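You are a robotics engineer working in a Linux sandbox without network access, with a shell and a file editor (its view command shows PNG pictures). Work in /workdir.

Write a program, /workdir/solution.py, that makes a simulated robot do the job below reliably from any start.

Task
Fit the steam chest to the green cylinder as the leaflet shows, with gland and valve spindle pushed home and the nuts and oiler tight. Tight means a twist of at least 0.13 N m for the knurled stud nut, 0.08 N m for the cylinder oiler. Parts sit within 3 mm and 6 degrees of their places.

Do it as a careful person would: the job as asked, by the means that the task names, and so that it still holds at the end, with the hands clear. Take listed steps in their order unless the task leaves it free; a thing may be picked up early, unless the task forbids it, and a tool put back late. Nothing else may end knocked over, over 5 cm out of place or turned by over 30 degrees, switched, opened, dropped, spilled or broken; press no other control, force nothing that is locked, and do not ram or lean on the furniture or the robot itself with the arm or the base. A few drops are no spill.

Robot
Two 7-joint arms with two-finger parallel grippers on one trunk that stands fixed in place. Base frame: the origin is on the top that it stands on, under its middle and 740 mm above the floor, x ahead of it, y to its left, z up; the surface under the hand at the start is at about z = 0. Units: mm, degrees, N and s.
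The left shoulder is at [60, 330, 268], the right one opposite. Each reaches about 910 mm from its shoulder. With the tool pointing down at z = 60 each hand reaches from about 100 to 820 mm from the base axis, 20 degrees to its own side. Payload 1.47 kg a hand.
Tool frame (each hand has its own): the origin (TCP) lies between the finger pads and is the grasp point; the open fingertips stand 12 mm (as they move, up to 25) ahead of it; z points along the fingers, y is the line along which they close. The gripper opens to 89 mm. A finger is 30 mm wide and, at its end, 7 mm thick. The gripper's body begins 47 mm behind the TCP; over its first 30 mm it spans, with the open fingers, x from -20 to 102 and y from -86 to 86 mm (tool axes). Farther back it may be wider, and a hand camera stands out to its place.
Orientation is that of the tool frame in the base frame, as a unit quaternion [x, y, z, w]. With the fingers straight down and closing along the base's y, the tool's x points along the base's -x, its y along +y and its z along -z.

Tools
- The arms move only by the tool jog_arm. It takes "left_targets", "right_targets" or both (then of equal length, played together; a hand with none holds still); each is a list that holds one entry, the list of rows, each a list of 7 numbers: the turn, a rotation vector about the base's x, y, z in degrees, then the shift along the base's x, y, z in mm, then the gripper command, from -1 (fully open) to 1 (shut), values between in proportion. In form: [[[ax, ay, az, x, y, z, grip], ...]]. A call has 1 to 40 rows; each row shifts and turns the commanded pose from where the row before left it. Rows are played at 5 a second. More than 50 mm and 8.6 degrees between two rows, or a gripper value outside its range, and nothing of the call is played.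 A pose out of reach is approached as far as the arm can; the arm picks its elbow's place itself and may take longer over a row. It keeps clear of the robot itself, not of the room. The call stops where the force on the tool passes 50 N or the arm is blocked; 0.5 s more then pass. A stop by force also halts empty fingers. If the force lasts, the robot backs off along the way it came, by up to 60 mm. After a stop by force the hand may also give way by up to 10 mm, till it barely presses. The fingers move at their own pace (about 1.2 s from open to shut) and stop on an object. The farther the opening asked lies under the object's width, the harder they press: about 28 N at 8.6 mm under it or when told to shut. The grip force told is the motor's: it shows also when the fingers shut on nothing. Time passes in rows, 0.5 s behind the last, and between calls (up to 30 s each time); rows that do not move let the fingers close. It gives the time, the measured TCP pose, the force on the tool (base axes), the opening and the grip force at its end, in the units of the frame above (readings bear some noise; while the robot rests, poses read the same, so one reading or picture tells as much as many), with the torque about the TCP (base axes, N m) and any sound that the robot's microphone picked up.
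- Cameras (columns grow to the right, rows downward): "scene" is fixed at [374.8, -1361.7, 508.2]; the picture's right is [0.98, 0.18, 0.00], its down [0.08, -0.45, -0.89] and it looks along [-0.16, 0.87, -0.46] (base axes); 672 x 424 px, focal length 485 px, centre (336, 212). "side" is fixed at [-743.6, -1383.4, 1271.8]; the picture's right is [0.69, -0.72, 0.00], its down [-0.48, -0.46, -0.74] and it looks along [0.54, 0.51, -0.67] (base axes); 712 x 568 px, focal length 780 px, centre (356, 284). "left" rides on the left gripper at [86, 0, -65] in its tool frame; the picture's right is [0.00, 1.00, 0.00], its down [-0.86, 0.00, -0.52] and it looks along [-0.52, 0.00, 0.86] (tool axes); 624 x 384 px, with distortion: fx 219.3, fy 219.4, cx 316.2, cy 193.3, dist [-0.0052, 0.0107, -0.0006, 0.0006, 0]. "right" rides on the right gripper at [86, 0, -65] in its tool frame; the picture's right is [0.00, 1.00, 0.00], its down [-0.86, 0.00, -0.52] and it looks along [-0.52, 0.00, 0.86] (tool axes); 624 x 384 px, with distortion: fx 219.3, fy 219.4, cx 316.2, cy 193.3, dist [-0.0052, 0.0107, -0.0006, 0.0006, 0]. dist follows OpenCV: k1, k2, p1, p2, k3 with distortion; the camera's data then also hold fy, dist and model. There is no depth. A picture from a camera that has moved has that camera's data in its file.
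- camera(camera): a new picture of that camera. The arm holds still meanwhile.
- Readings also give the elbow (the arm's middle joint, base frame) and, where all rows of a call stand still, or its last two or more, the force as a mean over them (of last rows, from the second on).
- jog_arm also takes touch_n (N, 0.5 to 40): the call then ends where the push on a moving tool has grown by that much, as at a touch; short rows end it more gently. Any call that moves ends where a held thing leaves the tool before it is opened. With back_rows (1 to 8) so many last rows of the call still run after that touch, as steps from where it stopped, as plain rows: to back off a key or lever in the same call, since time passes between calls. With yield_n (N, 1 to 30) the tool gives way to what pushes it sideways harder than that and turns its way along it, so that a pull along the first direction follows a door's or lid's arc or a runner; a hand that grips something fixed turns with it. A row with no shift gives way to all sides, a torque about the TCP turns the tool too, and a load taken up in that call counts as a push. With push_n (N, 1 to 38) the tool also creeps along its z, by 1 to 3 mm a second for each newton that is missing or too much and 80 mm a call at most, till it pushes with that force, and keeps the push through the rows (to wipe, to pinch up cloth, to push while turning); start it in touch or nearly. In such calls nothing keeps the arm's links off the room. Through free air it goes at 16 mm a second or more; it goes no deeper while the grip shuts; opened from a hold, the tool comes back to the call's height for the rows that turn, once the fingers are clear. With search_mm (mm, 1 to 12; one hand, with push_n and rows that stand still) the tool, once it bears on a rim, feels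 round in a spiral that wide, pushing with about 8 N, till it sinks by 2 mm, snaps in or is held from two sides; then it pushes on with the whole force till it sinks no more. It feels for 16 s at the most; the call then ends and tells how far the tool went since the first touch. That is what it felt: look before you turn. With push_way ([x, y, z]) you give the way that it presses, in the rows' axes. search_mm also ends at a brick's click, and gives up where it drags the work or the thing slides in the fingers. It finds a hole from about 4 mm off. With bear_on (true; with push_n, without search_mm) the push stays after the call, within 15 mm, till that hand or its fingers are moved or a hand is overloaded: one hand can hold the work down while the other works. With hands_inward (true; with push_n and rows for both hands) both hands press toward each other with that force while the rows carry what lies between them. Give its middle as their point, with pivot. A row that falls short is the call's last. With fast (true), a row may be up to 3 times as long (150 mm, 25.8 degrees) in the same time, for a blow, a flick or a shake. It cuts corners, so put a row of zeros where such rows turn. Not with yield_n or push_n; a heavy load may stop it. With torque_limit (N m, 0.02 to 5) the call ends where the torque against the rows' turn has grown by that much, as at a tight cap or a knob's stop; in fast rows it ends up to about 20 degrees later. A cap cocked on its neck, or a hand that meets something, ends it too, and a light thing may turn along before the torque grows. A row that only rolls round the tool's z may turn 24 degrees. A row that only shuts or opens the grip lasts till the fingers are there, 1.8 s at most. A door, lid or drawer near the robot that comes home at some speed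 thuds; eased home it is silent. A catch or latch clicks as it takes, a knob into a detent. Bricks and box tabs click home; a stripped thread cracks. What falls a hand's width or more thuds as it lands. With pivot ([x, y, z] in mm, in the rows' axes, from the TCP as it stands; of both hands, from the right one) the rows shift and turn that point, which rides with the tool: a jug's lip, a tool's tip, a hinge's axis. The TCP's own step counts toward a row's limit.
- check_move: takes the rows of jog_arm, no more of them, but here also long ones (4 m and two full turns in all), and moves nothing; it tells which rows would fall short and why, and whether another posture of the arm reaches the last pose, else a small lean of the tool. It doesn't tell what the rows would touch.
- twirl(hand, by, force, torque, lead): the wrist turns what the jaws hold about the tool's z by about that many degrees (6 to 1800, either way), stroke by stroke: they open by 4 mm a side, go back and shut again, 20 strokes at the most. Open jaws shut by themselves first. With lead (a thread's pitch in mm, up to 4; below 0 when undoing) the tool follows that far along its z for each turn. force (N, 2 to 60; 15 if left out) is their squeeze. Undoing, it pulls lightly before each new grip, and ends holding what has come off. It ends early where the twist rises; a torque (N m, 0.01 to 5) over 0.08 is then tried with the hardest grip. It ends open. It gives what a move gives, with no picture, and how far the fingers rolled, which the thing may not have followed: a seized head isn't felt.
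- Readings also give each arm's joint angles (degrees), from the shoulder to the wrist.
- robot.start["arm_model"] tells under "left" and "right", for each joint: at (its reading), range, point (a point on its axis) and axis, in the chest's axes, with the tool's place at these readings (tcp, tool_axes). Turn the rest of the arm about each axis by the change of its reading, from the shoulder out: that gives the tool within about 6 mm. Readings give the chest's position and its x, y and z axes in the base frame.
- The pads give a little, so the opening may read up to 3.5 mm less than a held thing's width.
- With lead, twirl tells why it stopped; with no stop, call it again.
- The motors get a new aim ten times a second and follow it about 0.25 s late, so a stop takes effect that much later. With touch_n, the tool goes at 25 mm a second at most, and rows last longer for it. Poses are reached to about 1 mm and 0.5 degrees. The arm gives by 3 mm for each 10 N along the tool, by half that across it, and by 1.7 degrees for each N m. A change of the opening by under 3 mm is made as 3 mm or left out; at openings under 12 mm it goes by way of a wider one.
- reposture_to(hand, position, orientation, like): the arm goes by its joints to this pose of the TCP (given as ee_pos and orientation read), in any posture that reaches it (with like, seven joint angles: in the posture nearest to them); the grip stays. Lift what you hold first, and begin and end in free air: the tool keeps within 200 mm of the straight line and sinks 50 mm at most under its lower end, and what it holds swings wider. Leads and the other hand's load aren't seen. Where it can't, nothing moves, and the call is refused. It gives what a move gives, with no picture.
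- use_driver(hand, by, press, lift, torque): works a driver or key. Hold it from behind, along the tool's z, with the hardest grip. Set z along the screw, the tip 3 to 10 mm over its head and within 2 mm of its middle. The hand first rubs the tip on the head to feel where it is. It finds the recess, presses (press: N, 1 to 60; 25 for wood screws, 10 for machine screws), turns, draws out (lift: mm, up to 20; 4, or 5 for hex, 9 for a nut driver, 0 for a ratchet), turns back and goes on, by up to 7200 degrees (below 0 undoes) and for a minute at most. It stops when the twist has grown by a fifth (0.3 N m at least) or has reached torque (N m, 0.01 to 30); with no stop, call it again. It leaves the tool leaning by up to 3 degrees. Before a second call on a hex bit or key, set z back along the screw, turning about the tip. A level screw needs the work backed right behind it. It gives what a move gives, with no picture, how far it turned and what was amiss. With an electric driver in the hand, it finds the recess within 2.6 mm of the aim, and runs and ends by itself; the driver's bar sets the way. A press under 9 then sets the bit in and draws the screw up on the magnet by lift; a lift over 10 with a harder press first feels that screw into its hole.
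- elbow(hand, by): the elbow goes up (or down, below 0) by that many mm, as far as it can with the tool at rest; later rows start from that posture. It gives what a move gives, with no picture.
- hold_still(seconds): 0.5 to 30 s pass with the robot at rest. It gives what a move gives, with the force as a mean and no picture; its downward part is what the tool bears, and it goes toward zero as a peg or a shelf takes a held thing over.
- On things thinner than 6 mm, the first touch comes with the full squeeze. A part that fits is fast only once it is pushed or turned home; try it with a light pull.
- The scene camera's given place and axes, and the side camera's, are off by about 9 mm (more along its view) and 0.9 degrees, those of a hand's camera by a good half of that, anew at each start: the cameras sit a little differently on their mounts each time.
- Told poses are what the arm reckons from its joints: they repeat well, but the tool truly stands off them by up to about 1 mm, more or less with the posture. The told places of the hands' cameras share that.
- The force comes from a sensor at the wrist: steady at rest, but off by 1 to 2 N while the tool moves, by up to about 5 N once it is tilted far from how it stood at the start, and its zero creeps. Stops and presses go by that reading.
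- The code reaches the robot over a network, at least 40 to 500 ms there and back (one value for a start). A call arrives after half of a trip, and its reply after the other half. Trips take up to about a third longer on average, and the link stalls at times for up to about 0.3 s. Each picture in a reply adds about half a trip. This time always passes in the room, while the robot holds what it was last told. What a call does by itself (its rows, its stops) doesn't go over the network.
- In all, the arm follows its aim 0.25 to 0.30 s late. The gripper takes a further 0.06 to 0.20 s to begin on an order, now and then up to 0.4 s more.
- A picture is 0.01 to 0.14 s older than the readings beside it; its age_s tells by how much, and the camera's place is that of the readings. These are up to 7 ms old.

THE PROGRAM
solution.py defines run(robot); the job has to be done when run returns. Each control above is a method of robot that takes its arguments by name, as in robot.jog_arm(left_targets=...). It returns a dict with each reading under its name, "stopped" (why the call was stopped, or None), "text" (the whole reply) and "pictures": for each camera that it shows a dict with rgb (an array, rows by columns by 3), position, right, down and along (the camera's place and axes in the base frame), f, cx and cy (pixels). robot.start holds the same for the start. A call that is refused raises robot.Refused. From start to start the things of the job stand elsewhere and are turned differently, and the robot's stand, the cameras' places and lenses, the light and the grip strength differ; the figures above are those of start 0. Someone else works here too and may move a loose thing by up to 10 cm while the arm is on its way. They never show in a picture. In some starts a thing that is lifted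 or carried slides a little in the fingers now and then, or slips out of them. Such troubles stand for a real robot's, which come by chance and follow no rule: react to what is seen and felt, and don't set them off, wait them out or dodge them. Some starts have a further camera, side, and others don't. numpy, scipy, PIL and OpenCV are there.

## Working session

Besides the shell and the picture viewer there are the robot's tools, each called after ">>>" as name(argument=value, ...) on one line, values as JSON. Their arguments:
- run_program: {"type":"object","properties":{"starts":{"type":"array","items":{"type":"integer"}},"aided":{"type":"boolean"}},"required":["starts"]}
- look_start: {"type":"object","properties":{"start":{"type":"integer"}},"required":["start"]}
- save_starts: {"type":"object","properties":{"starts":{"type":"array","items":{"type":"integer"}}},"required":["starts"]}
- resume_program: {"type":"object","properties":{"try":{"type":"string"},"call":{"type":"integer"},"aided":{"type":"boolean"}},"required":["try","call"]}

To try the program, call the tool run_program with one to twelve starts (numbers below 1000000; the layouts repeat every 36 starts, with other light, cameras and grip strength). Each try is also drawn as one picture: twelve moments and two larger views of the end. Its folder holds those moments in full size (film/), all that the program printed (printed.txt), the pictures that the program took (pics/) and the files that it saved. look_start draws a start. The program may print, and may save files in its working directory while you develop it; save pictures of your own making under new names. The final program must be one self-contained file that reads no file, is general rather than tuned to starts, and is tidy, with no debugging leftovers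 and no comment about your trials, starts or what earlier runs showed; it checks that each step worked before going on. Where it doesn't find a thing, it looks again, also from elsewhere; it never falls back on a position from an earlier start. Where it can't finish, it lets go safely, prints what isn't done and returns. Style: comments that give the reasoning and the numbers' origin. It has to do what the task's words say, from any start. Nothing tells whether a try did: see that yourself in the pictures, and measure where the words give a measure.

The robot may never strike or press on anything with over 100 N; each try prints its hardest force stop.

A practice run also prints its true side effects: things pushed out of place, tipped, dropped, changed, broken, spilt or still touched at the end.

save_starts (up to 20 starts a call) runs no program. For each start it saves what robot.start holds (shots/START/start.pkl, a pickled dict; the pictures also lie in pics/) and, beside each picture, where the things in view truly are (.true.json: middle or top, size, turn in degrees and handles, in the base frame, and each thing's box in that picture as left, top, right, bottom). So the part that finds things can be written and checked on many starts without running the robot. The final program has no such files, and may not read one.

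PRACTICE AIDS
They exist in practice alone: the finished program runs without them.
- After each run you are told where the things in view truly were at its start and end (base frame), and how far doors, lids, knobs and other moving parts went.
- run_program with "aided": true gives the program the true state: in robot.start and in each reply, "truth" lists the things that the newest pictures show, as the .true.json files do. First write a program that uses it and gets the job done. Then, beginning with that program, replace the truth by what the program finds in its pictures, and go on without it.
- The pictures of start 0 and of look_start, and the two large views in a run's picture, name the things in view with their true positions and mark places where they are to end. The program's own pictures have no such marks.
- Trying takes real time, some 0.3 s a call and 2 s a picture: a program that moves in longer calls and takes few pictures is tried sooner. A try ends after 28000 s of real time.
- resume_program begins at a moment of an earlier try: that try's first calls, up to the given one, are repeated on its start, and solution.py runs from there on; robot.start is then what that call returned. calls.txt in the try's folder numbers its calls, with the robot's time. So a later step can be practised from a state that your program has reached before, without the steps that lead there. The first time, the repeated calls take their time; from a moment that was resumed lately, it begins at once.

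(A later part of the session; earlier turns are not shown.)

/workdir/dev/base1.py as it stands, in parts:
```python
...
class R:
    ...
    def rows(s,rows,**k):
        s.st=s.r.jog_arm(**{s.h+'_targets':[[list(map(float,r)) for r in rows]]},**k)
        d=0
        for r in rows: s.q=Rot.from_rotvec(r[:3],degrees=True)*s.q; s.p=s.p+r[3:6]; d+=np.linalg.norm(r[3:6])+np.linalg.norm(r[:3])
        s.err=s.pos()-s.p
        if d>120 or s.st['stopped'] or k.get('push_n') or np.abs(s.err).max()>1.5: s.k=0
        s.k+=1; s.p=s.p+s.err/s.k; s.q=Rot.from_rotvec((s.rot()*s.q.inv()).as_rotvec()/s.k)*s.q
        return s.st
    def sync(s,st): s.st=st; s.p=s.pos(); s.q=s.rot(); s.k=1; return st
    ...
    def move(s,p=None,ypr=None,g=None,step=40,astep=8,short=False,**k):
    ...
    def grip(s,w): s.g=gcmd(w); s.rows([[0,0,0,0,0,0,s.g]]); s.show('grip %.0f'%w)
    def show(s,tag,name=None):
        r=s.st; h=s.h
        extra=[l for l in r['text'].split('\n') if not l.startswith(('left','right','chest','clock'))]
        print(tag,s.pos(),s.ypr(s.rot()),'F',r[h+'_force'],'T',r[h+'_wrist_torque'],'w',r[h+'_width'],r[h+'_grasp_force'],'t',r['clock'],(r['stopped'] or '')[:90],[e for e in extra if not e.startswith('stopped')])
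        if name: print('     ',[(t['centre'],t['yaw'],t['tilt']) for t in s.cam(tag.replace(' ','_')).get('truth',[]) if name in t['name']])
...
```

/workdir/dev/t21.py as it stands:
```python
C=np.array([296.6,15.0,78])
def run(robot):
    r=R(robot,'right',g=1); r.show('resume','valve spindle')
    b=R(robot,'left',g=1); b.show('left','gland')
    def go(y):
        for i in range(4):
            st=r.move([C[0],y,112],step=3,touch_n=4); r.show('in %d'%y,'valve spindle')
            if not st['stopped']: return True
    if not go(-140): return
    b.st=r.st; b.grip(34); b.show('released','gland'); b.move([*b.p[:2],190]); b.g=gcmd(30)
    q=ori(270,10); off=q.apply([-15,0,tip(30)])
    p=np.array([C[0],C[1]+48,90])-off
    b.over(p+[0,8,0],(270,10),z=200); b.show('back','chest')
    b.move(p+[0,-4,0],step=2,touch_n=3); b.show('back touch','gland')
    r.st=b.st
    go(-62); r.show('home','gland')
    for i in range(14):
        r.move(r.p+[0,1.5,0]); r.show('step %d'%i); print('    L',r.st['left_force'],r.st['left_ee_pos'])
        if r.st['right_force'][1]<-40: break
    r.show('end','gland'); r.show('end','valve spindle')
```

>>> resume_program(try="020_start5", call=106, aided=true)

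```text
start 5: the program ran to its end; ended at 181 s after 11 calls; force stops 0; side effects: sc gland is still touched; sc spindle is still touched; picture: runs/022_start5/film.png
truly, at the start (base frame, mm): copper gasket middle [208.0, 308.0, 21.0], turned -84.0 degrees; steam chest middle [375.0, 160.0, 13.0], turned -134.0 degrees; slide valve middle [186.0, 191.0, 11.0], turned 128.0 degrees; brass gland middle [337.0, -248.0, 10.0], turned 81.0 degrees; valve spindle middle [280.0, -324.0, 25.0], turned -91.0 degrees; copper gasket middle [303.0, 318.0, 21.0], turned -84.0 degrees; chest cover middle [332.0, -135.0, 13.0], turned -175.0 degrees; cylinder oiler middle [440.0, -246.0, 12.0], turned 30.0 degrees; knurled stud nut middle [471.0, -3.0, 6.0], turned 140.0 degrees; knurled stud nut middle [140.0, 20.0, 6.0], turned 61.0 degrees; knurled stud nut middle [409.0, 60.0, 6.0], turned -169.0 degrees; knurled stud nut middle [244.0, -230.0, 6.0], turned -122.0 degrees; green cylinder middle [296.0, -4.0, 65.0], turned -90.0 degrees; leaflet middle [610.0, 1.0, 133.0], turned -90.0 degrees; spindle rest middle [280.0, -327.0, 14.0], turned -91.0 degrees; gasket rack middle [255.0, 313.0, 10.0], turned -84.0 degrees
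truly, at the end (base frame, mm): copper gasket middle [208.0, 308.0, 21.0], turned -84.0 degrees; steam chest middle [297.0, 16.0, 93.0], turned -90.0 degrees; slide valve middle [297.0, 14.0, 89.0], turned 90.0 degrees; brass gland middle [297.0, -33.0, 93.0], turned -90.0 degrees; valve spindle middle [297.0, -94.0, 93.0], turned -90.0 degrees; copper gasket middle [296.0, 15.0, 79.0], turned -90.0 degrees; chest cover middle [332.0, -135.0, 13.0], turned -175.0 degrees; cylinder oiler middle [440.0, -246.0, 12.0], turned 30.0 degrees; knurled stud nut middle [471.0, -3.0, 6.0], turned 140.0 degrees; knurled stud nut middle [140.0, 20.0, 6.0], turned 61.0 degrees; knurled stud nut middle [409.0, 60.0, 6.0], turned -169.0 degrees; knurled stud nut middle [244.0, -230.0, 6.0], turned -122.0 degrees; green cylinder middle [296.0, -4.0, 65.0], turned -90.0 degrees; spindle rest middle [280.0, -327.0, 14.0], turned -91.0 degrees; leaflet middle [610.0, 1.0, 133.0], turned -90.0 degrees; gasket rack middle [255.0, 313.0, 10.0], turned -84.0 degrees
resume [ 296.8 -195.   112. ] [89.92  0.08 -0.08] F [-0.1, 0.1, -0.7] T [-0.04, -0.01, 0.01] w 14.8 25.9 t 169.5  []
      [([297.0, -137.0, 93.0], -90.0, 15)]
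left [296.2 -49.9 109.7] [-90.16   0.    -0.16] F [-0.3, -0.5, 0.0] T [0.04, 0.0, -0.01] w 22.8 25.9 t 169.5  []
      [([297.0, -33.0, 93.0], -90.0, 0)]
step 0 [ 296.6 -160.   111.9] [89.92  0.08 -0.08] F [-0.1, 0.0, -0.8] T [-0.03, -0.02, 0.02] w 14.8 26.2 t 173.9  []
    L [-0.2, 0.0, 0.6] [0.04, 0.02, 0.0] [296.3, -49.7, 109.7]
step 1 [ 296.6 -158.9  111.8] [89.84  0.32  0.  ] F [-0.2, -2.5, -0.9] T [0.14, -0.04, 0.0] w 14.8 26.2 t 175.1  []
    L [-0.8, 1.2, 0.6] [-0.22, 0.02, 0.02] [296.3, -49.5, 109.8]
step 2 [ 296.8 -158.2  111.6] [89.84  0.57 -0.08] F [-0.4, -5.3, -0.3] T [0.25, -0.02, 0.05] w 14.8 25.9 t 176.2  []
    L [-0.4, 1.4, 1.1] [-0.17, 0.03, 0.03] [296.3, -49.5, 109.9]
step 3 [ 296.7 -156.7  111.8] [89.84  1.13  0.  ] F [-0.6, -8.5, 0.3] T [0.56, -0.02, 0.05] w 14.8 26.3 t 177.3  []
    L [-0.4, 2.3, 0.7] [-0.48, 0.0, -0.02] [296.4, -49.5, 109.8]
[(' valve', [297.0, 14.0, 89.0], 0), (' gland', [297.0, -33.0, 93.0], 1), ('pindle', [297.0, -98.0, 93.0], 14), ('e rest', [280.0, -327.0, 14.0], 0)]
step 4 [ 296.9 -155.4  111.9] [89.84  1.3   0.  ] F [-0.7, -10.0, 0.1] T [0.66, -0.03, 0.07] w 14.8 26.6 t 179.0  []
    L [-0.1, 2.3, 0.1] [-0.68, 0.03, -0.01] [296.5, -49.2, 109.7]
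step 5 [ 296.6 -154.   111.6] [89.67  1.7   0.09] F [0.0, -11.8, 1.1] T [0.9, 0.0, 0.07] w 14.8 26.2 t 180.1  []
    L [-0.2, 3.0, 0.0] [-0.8, 0.0, -0.05] [296.5, -49.1, 109.7]
step 6 [ 296.8 -152.8  112.1] [89.84  2.03  0.08] F [-0.9, -14.7, 1.0] T [1.11, -0.01, 0.12] w 14.8 25.7 t 181.2  []
    L [-0.4, 3.4, -0.4] [-1.05, -0.03, 0.0] [296.6, -48.8, 109.7]
```

```bash
cd /workdir; cut -c1-200 runs/022_start5/printed.txt | head -24
```

```text
resume [ 296.8 -195.   112. ] [89.92  0.08 -0.08] F [-0.1, 0.1, -0.7] T [-0.04, -0.01, 0.01] w 14.8 25.9 t 169.5  []
      [([297.0, -137.0, 93.0], -90.0, 15)]
left [296.2 -49.9 109.7] [-90.16   0.    -0.16] F [-0.3, -0.5, 0.0] T [0.04, 0.0, -0.01] w 22.8 25.9 t 169.5  []
      [([297.0, -33.0, 93.0], -90.0, 0)]
step 0 [ 296.6 -160.   111.9] [89.92  0.08 -0.08] F [-0.1, 0.0, -0.8] T [-0.03, -0.02, 0.02] w 14.8 26.2 t 173.9  []
    L [-0.2, 0.0, 0.6] [0.04, 0.02, 0.0] [296.3, -49.7, 109.7]
step 1 [ 296.6 -158.9  111.8] [89.84  0.32  0.  ] F [-0.2, -2.5, -0.9] T [0.14, -0.04, 0.0] w 14.8 26.2 t 175.1  []
    L [-0.8, 1.2, 0.6] [-0.22, 0.02, 0.02] [296.3, -49.5, 109.8]
step 2 [ 296.8 -158.2  111.6] [89.84  0.57 -0.08] F [-0.4, -5.3, -0.3] T [0.25, -0.02, 0.05] w 14.8 25.9 t 176.2  []
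    L [-0.4, 1.4, 1.1] [-0.17, 0.03, 0.03] [296.3, -49.5, 109.9]
step 3 [ 296.7 -156.7  111.8] [89.84  1.13  0.  ] F [-0.6, -8.5, 0.3] T [0.56, -0.02, 0.05] w 14.8 26.3 t 177.3  []
    L [-0.4, 2.3, 0.7] [-0.48, 0.0, -0.02] [296.4, -49.5, 109.8]
[(' valve', [297.0, 14.0, 89.0], 0), (' gland', [297.0, -33.0, 93.0], 1), ('pindle', [297.0, -98.0, 93.0], 14), ('e rest', [280.0, -327.0, 14.0], 0)]
step 4 [ 296.9 -155.4  111.9] [89.84  1.3   0.  ] F [-0.7, -10.0, 0.1] T [0.66, -0.03, 0.07] w 14.8 26.6 t 179.0  []
    L [-0.1, 2.3, 0.1] [-0.68, 0.03, -0.01] [296.5, -49.2, 109.7]
step 5 [ 296.6 -154.   111.6] [89.67  1.7   0.09] F [0.0, -11.8, 1.1] T [0.9, 0.0, 0.07] w 14.8 26.2 t 180.1  []
    L [-0.2, 3.0, 0.0] [-0.8, 0.0, -0.05] [296.5, -49.1, 109.7]
step 6 [ 296.8 -152.8  112.1] [89.84  2.03  0.08] F [-0.9, -14.7, 1.0] T [1.11, -0.01, 0.12] w 14.8 25.7 t 181.2  []
    L [-0.4, 3.4, -0.4] [-1.05, -0.03, 0.0] [296.6, -48.8, 109.7]
```

```bash
cd /workdir; python3 - <<'EOF'
import pickle
r=pickle.load(open('runs/021_start5/in_-140.pkl','rb')); print(r['st']['text'])
EOF
```

```text
clock: 180.0
left_ee_pos: [296.6, -49.6, 109.7]
left_orientation: [0.708, 0.706, -0.007, 0.004]
left_force: [0.0, 0.6, -0.5]
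left_wrist_torque: [-0.32, 0.0, -0.03]
left_width: 22.8
left_grasp_force: 25.9
left_joint angles: [102.6, 7.5, -45.1, 131.9, 8.7, 42.4, 141.2]
left_elbow: [79.9, 249.1, 553.9]
right_ee_pos: [296.9, -156.8, 111.9]
right_orientation: [-0.706, 0.708, 0.005, 0.006]
right_force: [-0.5, -2.1, -0.4]
right_wrist_torque: [0.38, -0.05, 0.04]
right_width: 14.8
right_grasp_force: 25.7
right_joint angles: [11.8, -27.0, 26.0, 161.4, 17.7, 44.0, 112.6]
right_elbow: [-34.0, -325.9, 549.9]
right joints allow a turn about the tool's z of: [100.0, -350.0]
chest position: [-0.1, -0.3, 267.9]
chest axes: [[1.0, 0.0, 0.0], [0.0, 1.0, 0.0], [0.0, 0.0, 1.0]]
stopped in row 3 (right hand): the force on the tool changed by as much as was asked (hand on the other arm); the commanded pose now lies on the row's line, as far along as the tool got
```

View /workdir/runs/022_start5/film.png

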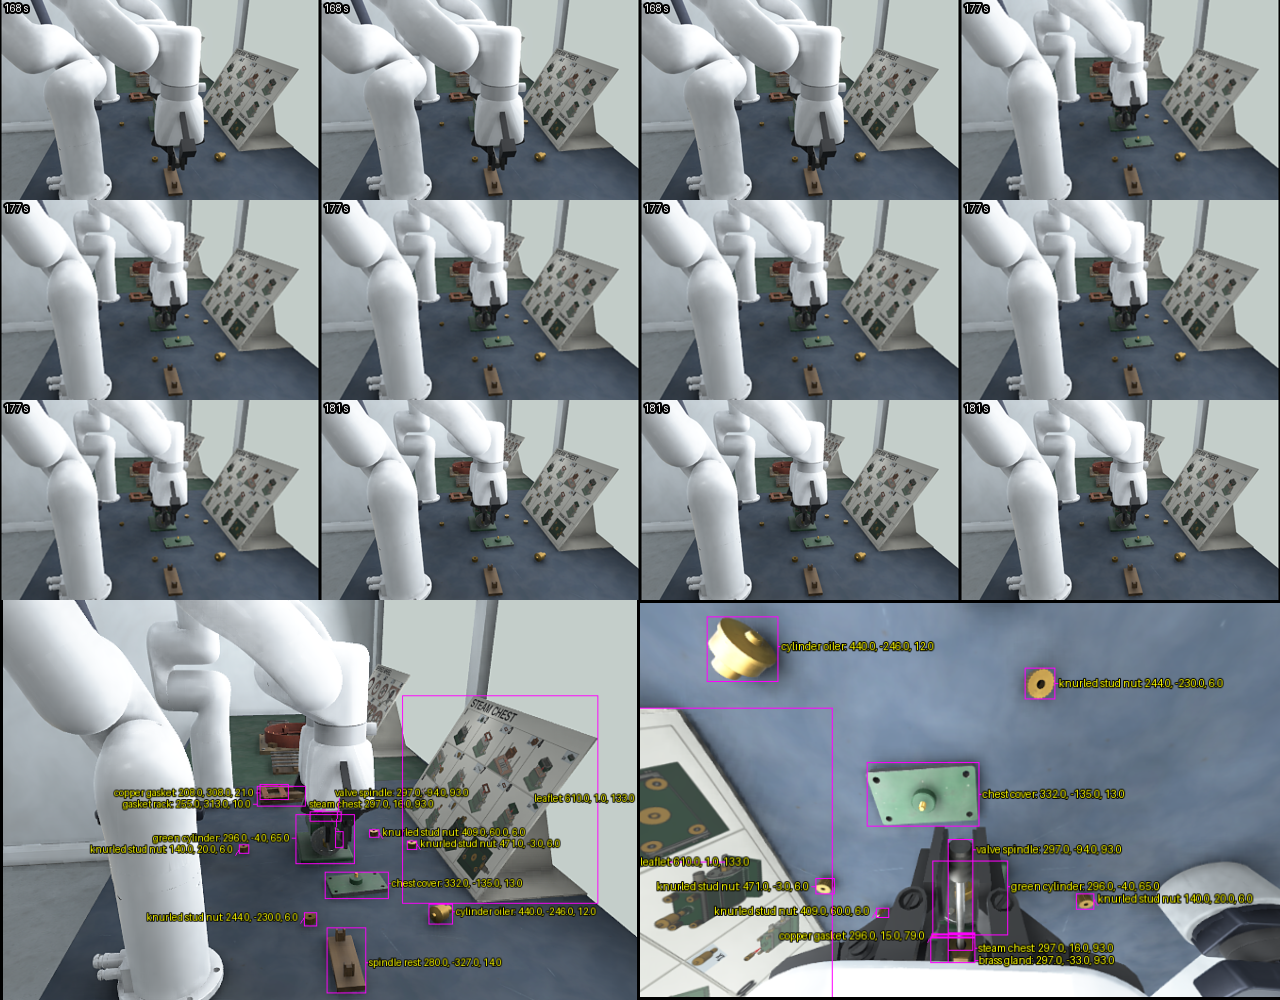

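```bash
cd /workdir; sed -i 's/if not go(-140): return/if not go(-161): return/; s/b.move(\[\*b.p\[:2\],190\]); b.g=gcmd(30)/b.move([b.p[0],b.p[1]-1,150],(270,3)); b.move([b.p[0],0,190]); b.g=gcmd(30)/' dev/t21.py; sed -i "s/\[:90\]/[:110]/" dev/base1.py; cat dev/base1.py dev/t21.py > solution.py
```

```text
(no output)
```

>>> resume_program(try="020_start5", call=106, aided=true)

```text
start 5: the program ran to its end; ended at 221 s after 41 calls; force stops 0; side effects: sc chest is still touched; sc gland is still touched; sc spindle is still touched; picture: runs/023_start5/film.png
truly, at the start (base frame, mm): copper gasket middle [208.0, 308.0, 21.0], turned -84.0 degrees; steam chest middle [375.0, 160.0, 13.0], turned -134.0 degrees; slide valve middle [186.0, 191.0, 11.0], turned 128.0 degrees; brass gland middle [337.0, -248.0, 10.0], turned 81.0 degrees; valve spindle middle [280.0, -324.0, 25.0], turned -91.0 degrees; copper gasket middle [303.0, 318.0, 21.0], turned -84.0 degrees; chest cover middle [332.0, -135.0, 13.0], turned -175.0 degrees; cylinder oiler middle [440.0, -246.0, 12.0], turned 30.0 degrees; knurled stud nut middle [471.0, -3.0, 6.0], turned 140.0 degrees; knurled stud nut middle [140.0, 20.0, 6.0], turned 61.0 degrees; knurled stud nut middle [409.0, 60.0, 6.0], turned -169.0 degrees; knurled stud nut middle [244.0, -230.0, 6.0], turned -122.0 degrees; green cylinder middle [296.0, -4.0, 65.0], turned -90.0 degrees; leaflet middle [610.0, 1.0, 133.0], turned -90.0 degrees; spindle rest middle [280.0, -327.0, 14.0], turned -91.0 degrees; gasket rack middle [255.0, 313.0, 10.0], turned -84.0 degrees
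truly, at the end (base frame, mm): copper gasket middle [208.0, 308.0, 21.0], turned -84.0 degrees; steam chest middle [296.0, 20.0, 93.0], turned -90.0 degrees; slide valve middle [297.0, 18.0, 89.0], turned 90.0 degrees; brass gland middle [296.0, -29.0, 93.0], turned -90.0 degrees; valve spindle middle [296.0, -2.0, 92.0], turned -90.0 degrees; copper gasket middle [296.0, 18.0, 79.0], turned -90.0 degrees; chest cover middle [332.0, -135.0, 13.0], turned -175.0 degrees; cylinder oiler middle [440.0, -246.0, 12.0], turned 30.0 degrees; knurled stud nut middle [471.0, -3.0, 6.0], turned 140.0 degrees; knurled stud nut middle [140.0, 20.0, 6.0], turned 61.0 degrees; knurled stud nut middle [409.0, 60.0, 6.0], turned -169.0 degrees; knurled stud nut middle [244.0, -230.0, 6.0], turned -122.0 degrees; green cylinder middle [296.0, 0.0, 65.0], turned -90.0 degrees; gasket rack middle [255.0, 313.0, 10.0], turned -84.0 degrees; spindle rest middle [280.0, -327.0, 14.0], turned -91.0 degrees; leaflet middle [610.0, 1.0, 133.0], turned -90.0 degrees
 0 [296.5 -64.8 112.1] [89.92  0.08 -0.08] F [-0.5, -3.2, 0.1] T [-0.03, 0.0, 0.04] w 14.8 25.9 t 205.4  []
    L [0.8, 1.3, -0.5] [296.5, 82.8, 111.1]
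step 1 [296.6 -64.6 111.8] [89.92 -0.    0.  ] F [-0.5, -4.9, 0.4] T [-0.07, 0.02, 0.04] w 14.8 25.9 t 206.4  []
    L [0.8, 1.5, -0.3] [296.3, 82.8, 110.8]
step 2 [296.3 -64.5 111.4] [89.68 -0.16 -0.  ] F [0.9, -9.6, 0.2] T [-0.06, -0.01, 0.02] w 14.8 25.8 t 207.5  []
    L [0.9, 2.3, -0.4] [296.3, 82.9, 110.8]
step 3 [296.2 -64.4 111.4] [89.68 -0.08  0.08] F [0.8, -12.0, 1.0] T [-0.05, -0.03, 0.03] w 14.8 26.0 t 208.6  []
    L [0.9, 2.2, -0.6] [296.3, 82.9, 110.8]
step 4 [296.3 -64.3 111.4] [89.6  -0.41  0.24] F [0.3, -16.3, 2.8] T [-0.15, 0.01, 0.08] w 14.8 25.8 t 209.8  []
    L [1.1, 2.4, -0.4] [296.3, 82.9, 110.8]
step 5 [296.3 -64.1 111.2] [89.68 -0.65  0.32] F [-0.1, -18.4, 3.9] T [-0.22, 0.01, 0.11] w 14.8 25.6 t 210.9  []
    L [1.0, 2.3, -0.3] [296.3, 82.9, 110.8]
step 6 [296.4 -63.7 111.1] [89.6  -0.81  0.32] F [-0.7, -20.3, 5.2] T [-0.29, 0.01, 0.11] w 14.8 25.4 t 212.0  []
    L [0.9, 3.3, 0.0] [296.3, 83.3, 110.8]
step 7 [296.3 -62.8 110.8] [89.6  -0.89  0.24] F [-0.8, -20.9, 5.2] T [-0.35, 0.01, 0.11] w 14.8 25.7 t 213.1  []
    L [0.8, 4.1, 0.2] [296.4, 83.4, 111.0]
step 8 [296.4 -61.6 110.8] [89.6  -1.05  0.4 ] F [-0.6, -22.0, 3.7] T [-0.39, -0.02, 0.12] w 14.8 26.2 t 214.2  []
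    L [0.7, 5.0, 0.9] [296.4, 83.7, 111.0]
step 9 [296.4 -59.9 110.5] [89.6  -1.05  0.4 ] F [-0.7, -22.7, 3.5] T [-0.39, 0.01, 0.13] w 14.8 25.2 t 215.3  []
    L [0.9, 5.7, 0.9] [296.4, 83.9, 111.0]
step 10 [296.4 -59.4 110.4] [89.6  -1.05  0.4 ] F [-0.6, -23.9, 4.3] T [-0.42, 0.02, 0.15] w 14.8 25.7 t 216.4  []
    L [0.8, 6.7, 1.5] [296.2, 84.5, 111.0]
step 11 [296.4 -58.4 110.3] [89.6  -1.05  0.4 ] F [-0.9, -24.8, 4.6] T [-0.41, 0.03, 0.15] w 14.8 25.9 t 217.5  []
    L [0.9, 9.0, 2.0] [296.6, 85.2, 111.0]
step 12 [296.2 -57.6 110.1] [89.36 -1.22  0.4 ] F [0.3, -27.7, 5.0] T [-0.41, -0.02, 0.15] w 14.8 25.9 t 218.7  []
    L [0.8, 11.0, 2.9] [296.5, 85.9, 111.0]
step 13 [296.  -57.  110.2] [89.36 -1.22  0.56] F [0.0, -30.3, 6.6] T [-0.44, 0.0, 0.17] w 14.8 25.8 t 219.8  []
    L [0.8, 12.6, 3.2] [296.5, 86.4, 111.0]
end [296.  -57.  110.2] [89.36 -1.22  0.56] F [0.0, -30.3, 6.6] T [-0.44, 0.0, 0.17] w 14.8 25.8 t 219.8  []
      [([296.0, -29.0, 93.0], -90.0, 1)]
end [296.  -57.  110.2] [89.36 -1.22  0.56] F [0.0, -30.3, 6.6] T [-0.44, 0.0, 0.17] w 14.8 25.8 t 219.8  []
      [([296.0, -2.0, 92.0], -90.0, 14)]
```

```bash
cd /workdir; cut -c1-250 runs/023_start5/printed.txt | head -34
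```

```text
resume [ 296.8 -195.   112. ] [89.92  0.08 -0.08] F [-0.1, 0.1, -0.7] T [-0.04, -0.01, 0.01] w 14.8 25.9 t 169.5  []
      [([297.0, -137.0, 93.0], -90.0, 15)]
left [296.2 -49.9 109.7] [-90.16   0.    -0.16] F [-0.3, -0.5, 0.0] T [0.04, 0.0, -0.01] w 22.8 25.9 t 169.5  []
      [([297.0, -33.0, 93.0], -90.0, 0)]
in -161 [ 296.5 -161.5  112. ] [89.92  0.08 -0.08] F [-0.1, 0.1, -0.9] T [-0.05, -0.01, 0.01] w 14.8 26.1 t 173.8  []
      [([296.0, -103.0, 93.0], -90.0, 15)]
grip 34 [296.2 -49.7 109.7] [-90.16   0.    -0.16] F [0.1, 0.0, 0.3] T [0.01, 0.0, -0.01] w 34.0 0.1 t 175.8  []
released [296.2 -49.7 109.7] [-90.16   0.    -0.16] F [0.1, 0.0, 0.3] T [0.01, 0.0, -0.01] w 34.0 0.1 t 175.8  []
      [([297.0, -33.0, 93.0], -90.0, 0)]
back [296.5  89.9 110.9] [-89.93   9.98   0.07] F [0.8, -0.2, -0.7] T [0.01, 0.11, -0.03] w 29.9 0.1 t 185.9  []
      [([296.0, 16.0, 93.0], -90.0, 0), ([332.0, -135.0, 13.0], -175.0, 0)]
back touch [296.6  81.6 111. ] [-89.93   9.98   0.07] F [0.8, 0.3, -0.7] T [0.03, 0.12, -0.04] w 29.9 0.1 t 188.6 stopped in row 6 (left hand): the force on the tool changed by as much as was asked; the commanded pose now li []
      [([297.0, -37.0, 93.0], -90.0, 1)]
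in -62 [296.3 -65.2 111.7] [89.92  0.24 -0.08] F [-0.1, 0.1, -0.9] T [-0.06, -0.02, 0.0] w 14.8 25.4 t 197.1 stopped in row 34 (right hand): the force on the tool changed by as much as was asked; the commanded pose now  []
      [([296.0, -7.0, 93.0], -90.0, 15)]
in -62 [296.1 -65.2 112. ] [89.92  0.24 -0.08] F [-0.1, -0.1, -0.9] T [-0.03, -0.02, 0.01] w 14.8 26.3 t 199.0 stopped in row 2 (right hand): the force on the tool changed by as much as was asked; the commanded pose now l []
      [([296.0, -7.0, 93.0], -90.0, 15)]
in -62 [296.2 -65.  111.5] [89.92  0.24 -0.08] F [0.1, 0.0, -0.9] T [-0.04, 0.01, 0.01] w 14.8 26.2 t 201.0 stopped in row 2 (right hand): the force on the tool changed by as much as was asked; the commanded pose now l []
      [([296.0, -7.0, 93.0], -90.0, 15)]
in -62 [296.4 -64.7 111.8] [89.92  0.24 -0.08] F [-0.2, -0.2, -0.9] T [-0.01, -0.04, 0.01] w 14.8 25.7 t 203.2 stopped in row 2 (right hand): the force on the tool changed by as much as was asked; the commanded pose now l []
      [([296.0, -7.0, 93.0], -90.0, 15)]
home [296.4 -64.7 111.8] [89.92  0.24 -0.08] F [-0.2, -0.2, -0.9] T [-0.01, -0.04, 0.01] w 14.8 25.7 t 203.2 stopped in row 2 (right hand): the force on the tool changed by as much as was asked; the commanded pose now l []
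      [([296.0, -34.0, 93.0], -90.0, 1)]
step 0 [296.5 -64.8 112.1] [89.92  0.08 -0.08] F [-0.5, -3.2, 0.1] T [-0.03, 0.0, 0.04] w 14.8 25.9 t 205.4  []
    L [0.8, 1.3, -0.5] [296.5, 82.8, 111.1]
step 1 [296.6 -64.6 111.8] [89.92 -0.    0.  ] F [-0.5, -4.9, 0.4] T [-0.07, 0.02, 0.04] w 14.8 25.9 t 206.4  []
    L [0.8, 1.5, -0.3] [296.3, 82.8, 110.8]
step 2 [296.3 -64.5 111.4] [89.68 -0.16 -0.  ] F [0.9, -9.6, 0.2] T [-0.06, -0.01, 0.02] w 14.8 25.8 t 207.5  []
    L [0.9, 2.3, -0.4] [296.3, 82.9, 110.8]
step 3 [296.2 -64.4 111.4] [89.68 -0.08  0.08] F [0.8, -12.0, 1.0] T [-0.05, -0.03, 0.03] w 14.8 26.0 t 208.6  []
    L [0.9, 2.2, -0.6] [296.3, 82.9, 110.8]
step 4 [296.3 -64.3 111.4] [89.6  -0.41  0.24] F [0.3, -16.3, 2.8] T [-0.15, 0.01, 0.08] w 14.8 25.8 t 209.8  []
    L [1.1, 2.4, -0.4] [296.3, 82.9, 110.8]
step 5 [296.3 -64.1 111.2] [89.68 -0.65  0.32] F [-0.1, -18.4, 3.9] T [-0.22, 0.01, 0.11] w 14.8 25.6 t 210.9  []
```

```bash
cd /workdir; tail -4 runs/023_start5/calls.txt; cat > dev/t24.py <<'EOF'
C=np.array([296.6,15.0,78])
def run(robot):
    r=R(robot,'right',g=1); r.show('resume','valve spindle')
    def T(): print('       ',[(x['name'][-6:],x['centre'],x['tilt']) for x in robot.camera(camera='left')['truth'] if any(k in x['name'] for k in ('valve','gland','steam','cylinder'))])
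    for i in range(12):
        r.rows([[0,0,0,0,-3,0,1]]); r.show('pull %d'%i); 
        if i>5: T()
EOF
cat dev/base1.py dev/t24.py > solution.py
```

```text
144 218.7 s jog_arm
145 219.8 s jog_arm
146 220.2 s camera
147 220.7 s camera
```

>>> resume_program(try="023_start5", call=145, aided=true)

```text
start 5: the program ran to its end; ended at 237 s after 19 calls; force stops 0; side effects: sc chest is still touched; sc spindle is still touched; picture: runs/024_start5/film.png
truly, at the start (base frame, mm): copper gasket middle [208.0, 308.0, 21.0], turned -84.0 degrees; steam chest middle [375.0, 160.0, 13.0], turned -134.0 degrees; slide valve middle [186.0, 191.0, 11.0], turned 128.0 degrees; brass gland middle [337.0, -248.0, 10.0], turned 81.0 degrees; valve spindle middle [280.0, -324.0, 25.0], turned -91.0 degrees; copper gasket middle [303.0, 318.0, 21.0], turned -84.0 degrees; chest cover middle [332.0, -135.0, 13.0], turned -175.0 degrees; cylinder oiler middle [440.0, -246.0, 12.0], turned 30.0 degrees; knurled stud nut middle [471.0, -3.0, 6.0], turned 140.0 degrees; knurled stud nut middle [140.0, 20.0, 6.0], turned 61.0 degrees; knurled stud nut middle [409.0, 60.0, 6.0], turned -169.0 degrees; knurled stud nut middle [244.0, -230.0, 6.0], turned -122.0 degrees; green cylinder middle [296.0, -4.0, 65.0], turned -90.0 degrees; leaflet middle [610.0, 1.0, 133.0], turned -90.0 degrees; spindle rest middle [280.0, -327.0, 14.0], turned -91.0 degrees; gasket rack middle [255.0, 313.0, 10.0], turned -84.0 degrees
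truly, at the end (base frame, mm): copper gasket middle [208.0, 308.0, 21.0], turned -84.0 degrees; steam chest middle [296.0, 18.0, 93.0], turned -90.0 degrees; slide valve middle [297.0, 18.0, 89.0], turned 90.0 degrees; brass gland middle [296.0, -52.0, 93.0], turned -91.0 degrees; valve spindle middle [296.0, -25.0, 94.0], turned -90.0 degrees; copper gasket middle [296.0, 18.0, 79.0], turned -90.0 degrees; chest cover middle [332.0, -135.0, 13.0], turned -175.0 degrees; cylinder oiler middle [440.0, -246.0, 12.0], turned 30.0 degrees; knurled stud nut middle [471.0, -3.0, 6.0], turned 140.0 degrees; knurled stud nut middle [140.0, 20.0, 6.0], turned 61.0 degrees; knurled stud nut middle [409.0, 60.0, 6.0], turned -169.0 degrees; knurled stud nut middle [244.0, -230.0, 6.0], turned -122.0 degrees; green cylinder middle [296.0, 0.0, 65.0], turned -90.0 degrees; gasket rack middle [255.0, 313.0, 10.0], turned -84.0 degrees; spindle rest middle [280.0, -327.0, 14.0], turned -91.0 degrees; leaflet middle [610.0, 1.0, 133.0], turned -90.0 degrees
-57.4 110.2] [89.68 -0.57  0.24] F [0.0, -10.0, -1.1] T [-0.26, -0.03, 0.01] w 14.8 25.8 t 223.7  []
pull 3 [296.1 -58.8 110.3] [89.84 -0.41  0.08] F [1.1, -4.4, -2.9] T [-0.22, -0.02, -0.01] w 14.8 25.7 t 224.9  []
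pull 4 [296.1 -59.2 111.2] [90.   -0.32  0.  ] F [-0.4, 0.5, -3.2] T [-0.26, 0.02, 0.06] w 14.8 26.2 t 226.0  []
pull 5 [296.7 -61.9 111.8] [89.92  0.08 -0.24] F [-0.2, 0.1, -1.9] T [-0.1, -0.03, 0.01] w 14.8 26.2 t 227.1  []
pull 6 [296.1 -64.8 112.3] [89.92  0.08 -0.08] F [0.1, -0.1, -1.8] T [-0.08, 0.01, 0.0] w 14.8 25.8 t 228.1  []
        [(' chest', [296.0, 18.0, 93.0], 0), (' valve', [297.0, 18.0, 89.0], 0), (' gland', [296.0, -37.0, 93.0], 6), ('pindle', [296.0, -10.0, 94.0], 13), (' oiler', [440.0, -246.0, 12.0], 86), ('linder', [296.0, 0.0, 65.0], 0)]
pull 7 [296.6 -68.2 111.9] [89.92  0.24 -0.08] F [0.0, 0.0, -1.1] T [-0.02, 0.0, 0.02] w 14.8 25.7 t 229.7  []
        [(' chest', [296.0, 18.0, 93.0], 0), (' valve', [297.0, 18.0, 89.0], 0), (' gland', [297.0, -40.0, 93.0], 4), ('pindle', [297.0, -13.0, 94.0], 13), (' oiler', [440.0, -246.0, 12.0], 86), ('linder', [296.0, 0.0, 65.0], 0)]
pull 8 [296.2 -71.2 111.6] [89.92  0.24 -0.08] F [0.0, 0.1, -1.1] T [-0.03, 0.0, 0.01] w 14.8 25.7 t 231.3  []
        [(' chest', [296.0, 18.0, 93.0], 0), (' valve', [297.0, 18.0, 89.0], 0), (' gland', [296.0, -43.0, 93.0], 5), ('pindle', [296.0, -16.0, 94.0], 13), (' oiler', [440.0, -246.0, 12.0], 86), ('linder', [296.0, 0.0, 65.0], 0)]
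pull 9 [296.7 -74.2 112.6] [89.92  0.24 -0.08] F [-0.2, 0.0, -1.3] T [-0.02, -0.04, 0.01] w 14.8 25.6 t 233.0  []
        [(' chest', [296.0, 18.0, 93.0], 0), (' valve', [297.0, 18.0, 89.0], 0), (' gland', [297.0, -46.0, 94.0], 6), ('pindle', [297.0, -19.0, 94.0], 13), (' oiler', [440.0, -246.0, 12.0], 86), ('linder', [296.0, 0.0, 65.0], 0)]
pull 10 [296.4 -77.1 112.3] [89.92  0.24 -0.08] F [-0.1, 0.1, -1.1] T [-0.05, -0.02, 0.01] w 14.8 25.7 t 234.6  []
        [(' chest', [296.0, 18.0, 93.0], 0), (' valve', [297.0, 18.0, 89.0], 0), (' gland', [296.0, -49.0, 93.0], 6), ('pindle', [296.0, -22.0, 94.0], 13), (' oiler', [440.0, -246.0, 12.0], 86), ('linder', [296.0, 0.0, 65.0], 0)]
pull 11 [295.8 -80.4 111.9] [89.92  0.08 -0.08] F [-0.1, 0.2, -1.2] T [-0.05, -0.01, 0.01] w 14.8 25.1 t 236.2  []
        [(' chest', [296.0, 18.0, 93.0], 0), (' valve', [297.0, 18.0, 89.0], 0), (' gland', [296.0, -52.0, 93.0], 5), ('pindle', [296.0, -25.0, 94.0], 13), (' oiler', [440.0, -246.0, 12.0], 86), ('linder', [296.0, 0.0, 65.0], 0)]
```

```bash
cd /workdir; cat > dev/t25.py <<'EOF'
C=np.array([296.6,15.0,78])
def run(robot):
    r=R(robot,'right',g=1); r.show('resume','valve spindle')
    def T(): print('       ',[(x['name'][-6:],x['centre'],x['tilt']) for x in robot.camera(camera='left')['truth'] if any(k in x['name'] for k in ('valve','gland','steam','green'))])
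    r.rows([[0,0,0,0,-3,0,1]]*4); r.sync(r.st); r.grip(26); T()
    r.move([C[0],-92,112],(90,0,0),step=8); r.grip(2); T()
    r.move([C[0],-70,112],step=2,touch_n=4); r.show('touch'); T()
    for i in range(30):
        r.rows([[0,0,0,0,1.5,0,r.g]]); r.show('step %d'%i); print('    L',r.st['left_force'],r.st['left_ee_pos'])
        if r.st['right_force'][1]<-43: break
    r.st=robot.hold_still(seconds=3); r.show('wait'); T()
    r.rows([[0,0,0,0,-5,0,r.g]]*6); r.sync(r.st); r.grip(28); r.move([C[0],-63,112],(90,0,0),step=8); r.grip(0); T()
    for i in range(4):
        r.rows([[0,0,0,0,-2,0,1]]); r.show('pull %d'%i); T()
EOF
cat dev/base1.py dev/t25.py > solution.py
```

```text
(no output)
```

>>> resume_program(try="023_start5", call=145, aided=true)

```text
start 5: the program ran to its end; ended at 270 s after 42 calls; force stops 0; side effects: sc chest is still touched; sc spindle is still touched; picture: runs/025_start5/film.png
truly, at the start (base frame, mm): copper gasket middle [208.0, 308.0, 21.0], turned -84.0 degrees; steam chest middle [375.0, 160.0, 13.0], turned -134.0 degrees; slide valve middle [186.0, 191.0, 11.0], turned 128.0 degrees; brass gland middle [337.0, -248.0, 10.0], turned 81.0 degrees; valve spindle middle [280.0, -324.0, 25.0], turned -91.0 degrees; copper gasket middle [303.0, 318.0, 21.0], turned -84.0 degrees; chest cover middle [332.0, -135.0, 13.0], turned -175.0 degrees; cylinder oiler middle [440.0, -246.0, 12.0], turned 30.0 degrees; knurled stud nut middle [471.0, -3.0, 6.0], turned 140.0 degrees; knurled stud nut middle [140.0, 20.0, 6.0], turned 61.0 degrees; knurled stud nut middle [409.0, 60.0, 6.0], turned -169.0 degrees; knurled stud nut middle [244.0, -230.0, 6.0], turned -122.0 degrees; green cylinder middle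 [296.0, -4.0, 65.0], turned -90.0 degrees; leaflet middle [610.0, 1.0, 133.0], turned -90.0 degrees; spindle rest middle [280.0, -327.0, 14.0], turned -91.0 degrees; gasket rack middle [255.0, 313.0, 10.0], turned -84.0 degrees
truly, at the end (base frame, mm): copper gasket middle [208.0, 308.0, 21.0], turned -84.0 degrees; steam chest middle [295.0, 22.0, 93.0], turned -90.0 degrees; slide valve middle [296.0, 21.0, 89.0], turned 88.0 degrees; brass gland middle [296.0, -27.0, 93.0], turned -90.0 degrees; valve spindle middle [296.0, -9.0, 92.0], turned -90.0 degrees; copper gasket middle [296.0, 22.0, 79.0], turned -90.0 degrees; chest cover middle [332.0, -135.0, 13.0], turned -175.0 degrees; cylinder oiler middle [440.0, -246.0, 12.0], turned 30.0 degrees; knurled stud nut middle [471.0, -3.0, 6.0], turned 140.0 degrees; knurled stud nut middle [140.0, 20.0, 6.0], turned 61.0 degrees; knurled stud nut middle [409.0, 60.0, 6.0], turned -169.0 degrees; knurled stud nut middle [244.0, -230.0, 6.0], turned -122.0 degrees; green cylinder middle [296.0, 4.0, 65.0], turned -90.0 degrees; gasket rack middle [255.0, 313.0, 10.0], turned -84.0 degrees; spindle rest middle [280.0, -327.0, 14.0], turned -91.0 degrees; leaflet middle [610.0, 1.0, 133.0], turned -90.0 degrees
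 -36.1, 10.3] T [-0.47, 0.02, 0.03] w 0.0 20.1 t 247.7  []
    L [-0.2, 17.6, 5.1] [295.6, 91.0, 110.7]
step 15 [297.2 -75.5 111.9] [89.36 -1.22  0.72] F [-0.3, -39.8, 12.3] T [-0.49, 0.01, 0.05] w 0.0 20.2 t 248.8  []
    L [-0.3, 19.3, 6.0] [295.7, 91.4, 110.7]
step 16 [297.1 -75.2 112.1] [89.36 -1.22  0.56] F [1.7, -40.8, 11.6] T [-0.55, -0.04, 0.02] w 0.0 19.9 t 249.9  []
    L [-0.6, 19.3, 5.8] [295.7, 91.5, 110.7]
step 17 [297.1 -74.3 112.4] [89.2  -1.3   0.64] F [1.2, -44.0, 12.5] T [-0.55, 0.0, 0.03] w 0.0 20.2 t 251.1  []
    L [-0.3, 21.5, 6.7] [295.7, 92.4, 110.7]
wait [297.1 -74.2 112.4] [89.2  -1.3   0.64] F [1.2, -43.7, 12.6] T [-0.54, 0.0, 0.03] w 0.0 20.3 t 255.0  []
        [(' chest', [295.0, 26.0, 93.0], 0), (' valve', [296.0, 24.0, 89.0], 0), (' gland', [295.0, -23.0, 92.0], 3), ('pindle', [295.0, 4.0, 92.0], 14), ('linder', [296.0, 6.0, 65.0], 0)]
grip 28 [296.8 -86.3 112.4] [90.32  0.4  -0.08] F [0.2, 0.2, -0.6] T [-0.05, 0.02, 0.02] w 28.1 0.0 t 259.6  []
grip 0 [296.1 -62.6 112.3] [89.84 -0.16 -0.  ] F [0.0, -0.2, -0.5] T [0.0, 0.0, 0.0] w 14.8 25.4 t 262.9  []
        [(' chest', [295.0, 22.0, 93.0], 0), (' valve', [296.0, 21.0, 89.0], 0), (' gland', [296.0, -27.0, 93.0], 1), ('pindle', [296.0, 0.0, 93.0], 10), ('linder', [296.0, 4.0, 65.0], 0)]
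pull 0 [296.5 -64.6 112.1] [89.84 -0.16 -0.  ] F [-1.0, 0.6, -0.2] T [-0.01, 0.04, 0.07] w 14.8 26.1 t 264.4  []
        [(' chest', [295.0, 22.0, 93.0], 0), (' valve', [296.0, 21.0, 89.0], 0), (' gland', [296.0, -27.0, 93.0], 1), ('pindle', [296.0, -2.0, 93.0], 10), ('linder', [296.0, 4.0, 65.0], 0)]
pull 1 [296.1 -66.7 112. ] [89.84 -0.16 -0.  ] F [0.0, 0.2, -0.5] T [-0.02, 0.03, 0.03] w 14.8 25.8 t 266.1  []
        [(' chest', [295.0, 22.0, 93.0], 0), (' valve', [296.0, 21.0, 89.0], 0), (' gland', [296.0, -27.0, 93.0], 1), ('pindle', [296.0, -4.0, 93.0], 10), ('linder', [296.0, 4.0, 65.0], 0)]
pull 2 [295.8 -68.9 112. ] [89.84 -0.16 -0.  ] F [0.0, 0.1, -0.6] T [-0.01, 0.01, 0.02] w 14.8 26.1 t 267.8  []
        [(' chest', [295.0, 22.0, 93.0], 0), (' valve', [296.0, 21.0, 89.0], 0), (' gland', [296.0, -27.0, 93.0], 2), ('pindle', [296.0, -6.0, 92.0], 10), ('linder', [296.0, 4.0, 65.0], 0)]
pull 3 [296.4 -70.8 112. ] [89.84 -0.16 -0.  ] F [0.0, 0.2, -0.5] T [-0.02, 0.01, 0.01] w 14.8 25.9 t 269.4  []
        [(' chest', [295.0, 22.0, 93.0], 0), (' valve', [296.0, 21.0, 89.0], 0), (' gland', [296.0, -27.0, 93.0], 1), ('pindle', [296.0, -9.0, 92.0], 10), ('linder', [296.0, 4.0, 65.0], 0)]
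```

```bash
cd /workdir; cut -c1-250 runs/025_start5/printed.txt | head -44
```

```text
resume [296.4 -57.1 110.3] [89.36 -1.22  0.56] F [0.0, -30.3, 6.6] T [-0.44, 0.0, 0.17] w 14.8 25.9 t 219.8  []
      [([296.0, -2.0, 92.0], -90.0, 14)]
grip 26 [296.7 -58.6 111.4] [89.6  -0.16  0.16] F [2.0, -5.8, -1.0] T [-0.14, -0.05, 0.05] w 25.2 0.1 t 223.6  []
        [(' chest', [296.0, 18.0, 93.0], 0), (' valve', [296.0, 18.0, 89.0], 0), (' gland', [295.0, -32.0, 93.0], 3), ('pindle', [296.0, -5.0, 92.0], 6), ('linder', [296.0, 0.0, 65.0], 0)]
grip 2 [297.  -89.5 113.2] [90.16  0.57 -0.08] F [-0.1, 0.1, -0.5] T [-0.02, -0.02, 0.02] w 0.9 0.1 t 227.7  []
        [(' chest', [296.0, 18.0, 93.0], 0), (' valve', [296.0, 18.0, 89.0], 0), (' gland', [295.0, -32.0, 93.0], 4), ('pindle', [296.0, -5.0, 93.0], 14), ('linder', [296.0, 0.0, 65.0], 0)]
touch [296.7 -83.4 113. ] [90.16  0.57 -0.08] F [-0.1, -0.1, -0.5] T [0.0, -0.01, 0.01] w 0.9 0.1 t 230.2 stopped in row 6 (right hand): the force on the tool changed by as much as was asked; the commanded pose now l []
        [(' chest', [296.0, 18.0, 93.0], 0), (' valve', [296.0, 18.0, 89.0], 0), (' gland', [295.0, -31.0, 93.0], 5), ('pindle', [295.0, -4.0, 92.0], 15), ('linder', [296.0, 0.0, 65.0], 0)]
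step 0 [296.8 -83.2 113. ] [90.16  0.65 -0.  ] F [0.2, -2.6, 0.0] T [-0.02, -0.02, -0.01] w 0.3 0.4 t 231.8  []
    L [0.4, 0.4, -0.2] [296.1, 85.0, 110.8]
step 1 [296.8 -82.5 113. ] [90.08  0.4  -0.08] F [0.2, -5.2, 0.5] T [-0.07, -0.02, -0.01] w 0.0 0.0 t 232.9  []
    L [0.5, 2.3, -0.2] [295.8, 85.4, 111.0]
step 2 [296.6 -81.7 112.4] [90.    0.24 -0.08] F [0.2, -7.8, 1.2] T [-0.11, 0.01, 0.0] w 0.0 19.9 t 234.6  []
    L [0.2, 4.1, 0.6] [296.0, 86.3, 110.8]
step 3 [296.4 -81.5 112.7] [89.84  0.24 -0.08] F [1.6, -10.1, 0.9] T [-0.18, -0.02, -0.02] w 0.0 20.0 t 235.6  []
    L [0.0, 4.3, 0.8] [296.0, 86.3, 110.8]
step 4 [296.4 -81.5 112.4] [89.84  0.16  0.  ] F [1.3, -13.1, 2.5] T [-0.2, -0.01, -0.01] w 0.0 19.7 t 236.7  []
    L [-0.1, 4.4, 0.7] [296.0, 86.3, 110.8]
step 5 [296.6 -81.4 112.1] [89.84 -0.16  0.16] F [0.8, -18.2, 4.2] T [-0.24, 0.0, 0.0] w 0.0 20.1 t 237.8  []
    L [0.1, 4.5, 0.6] [296.0, 86.3, 110.8]
step 6 [296.6 -81.2 112.4] [89.84 -0.41  0.24] F [0.7, -20.0, 3.9] T [-0.3, 0.0, 0.0] w 0.0 20.4 t 239.0  []
    L [0.0, 4.6, 0.6] [296.0, 86.3, 110.8]
step 7 [297.1 -80.3 112.4] [89.68 -0.49  0.32] F [0.5, -23.0, 4.8] T [-0.34, 0.01, 0.01] w 0.0 19.5 t 240.1  []
    L [-0.3, 6.4, 0.9] [295.8, 86.9, 110.4]
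step 8 [296.9 -80.1 112.4] [89.68 -0.49  0.32] F [1.9, -24.4, 5.1] T [-0.38, -0.01, -0.01] w 0.0 19.7 t 241.2  []
    L [-0.5, 6.8, 1.3] [295.8, 87.0, 110.4]
step 9 [296.8 -79.2 112.2] [89.6  -0.73  0.24] F [1.4, -27.1, 6.2] T [-0.35, -0.03, -0.01] w 0.0 20.0 t 242.3  []
    L [-0.5, 9.4, 2.1] [295.6, 88.1, 110.8]
step 10 [296.7 -79.  112.2] [89.6  -0.73  0.24] F [1.3, -28.7, 6.9] T [-0.4, -0.03, 0.0] w 0.0 19.9 t 243.3  []
    L [-0.7, 9.9, 2.3] [295.6, 88.2, 110.8]
step 11 [296.5 -78.3 112. ] [89.52 -0.89  0.4 ] F [0.8, -31.6, 8.1] T [-0.44, -0.02, 0.02] w 0.0 20.2 t 244.4  []
    L [-0.4, 12.0, 3.1] [295.8, 89.1, 110.7]
step 12 [296.9 -77.4 112.2] [89.52 -0.89  0.4 ] F [0.8, -32.0, 8.3] T [-0.41, -0.02, 0.02] w 0.0 19.8 t 245.6  []
    L [-0.5, 13.8, 3.9] [295.6, 89.7, 110.6]
step 13 [296.9 -76.9 112.1] [89.36 -0.98  0.48] F [0.7, -34.9, 9.8] T [-0.45, 0.02, 0.02] w 0.0 20.3 t 246.7  []
    L [-0.6, 15.1, 4.5] [295.6, 90.0, 110.6]
step 14 [297.  -76.  111.8] [89.36 -0.98  0.64] F [0.4, -36.1, 10.3] T [-0.47, 0.02, 0.03] w 0.0 20.1 t 247.7  []
    L [-0.2, 17.6, 5.1] [295.6, 91.0, 110.7]
step 15 [297.2 -75.5 111.9] [89.36 -1.22  0.72] F [-0.3, -39.8, 12.3] T [-0.49, 0.01, 0.05] w 0.0 20.2 t 248.8  []
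    L [-0.3, 19.3, 6.0] [295.7, 91.4, 110.7]
step 16 [297.1 -75.2 112.1] [89.36 -1.22  0.56] F [1.7, -40.8, 11.6] T [-0.55, -0.04, 0.02] w 0.0 19.9 t 249.9  []
    L [-0.6, 19.3, 5.8] [295.7, 91.5, 110.7]
step 17 [297.1 -74.3 112.4] [89.2  -1.3   0.64] F [1.2, -44.0, 12.5] T [-0.55, 0.0, 0.03] w 0.0 20.2 t 251.1  []
    L [-0.3, 21.5, 6.7] [295.7, 92.4, 110.7]
```

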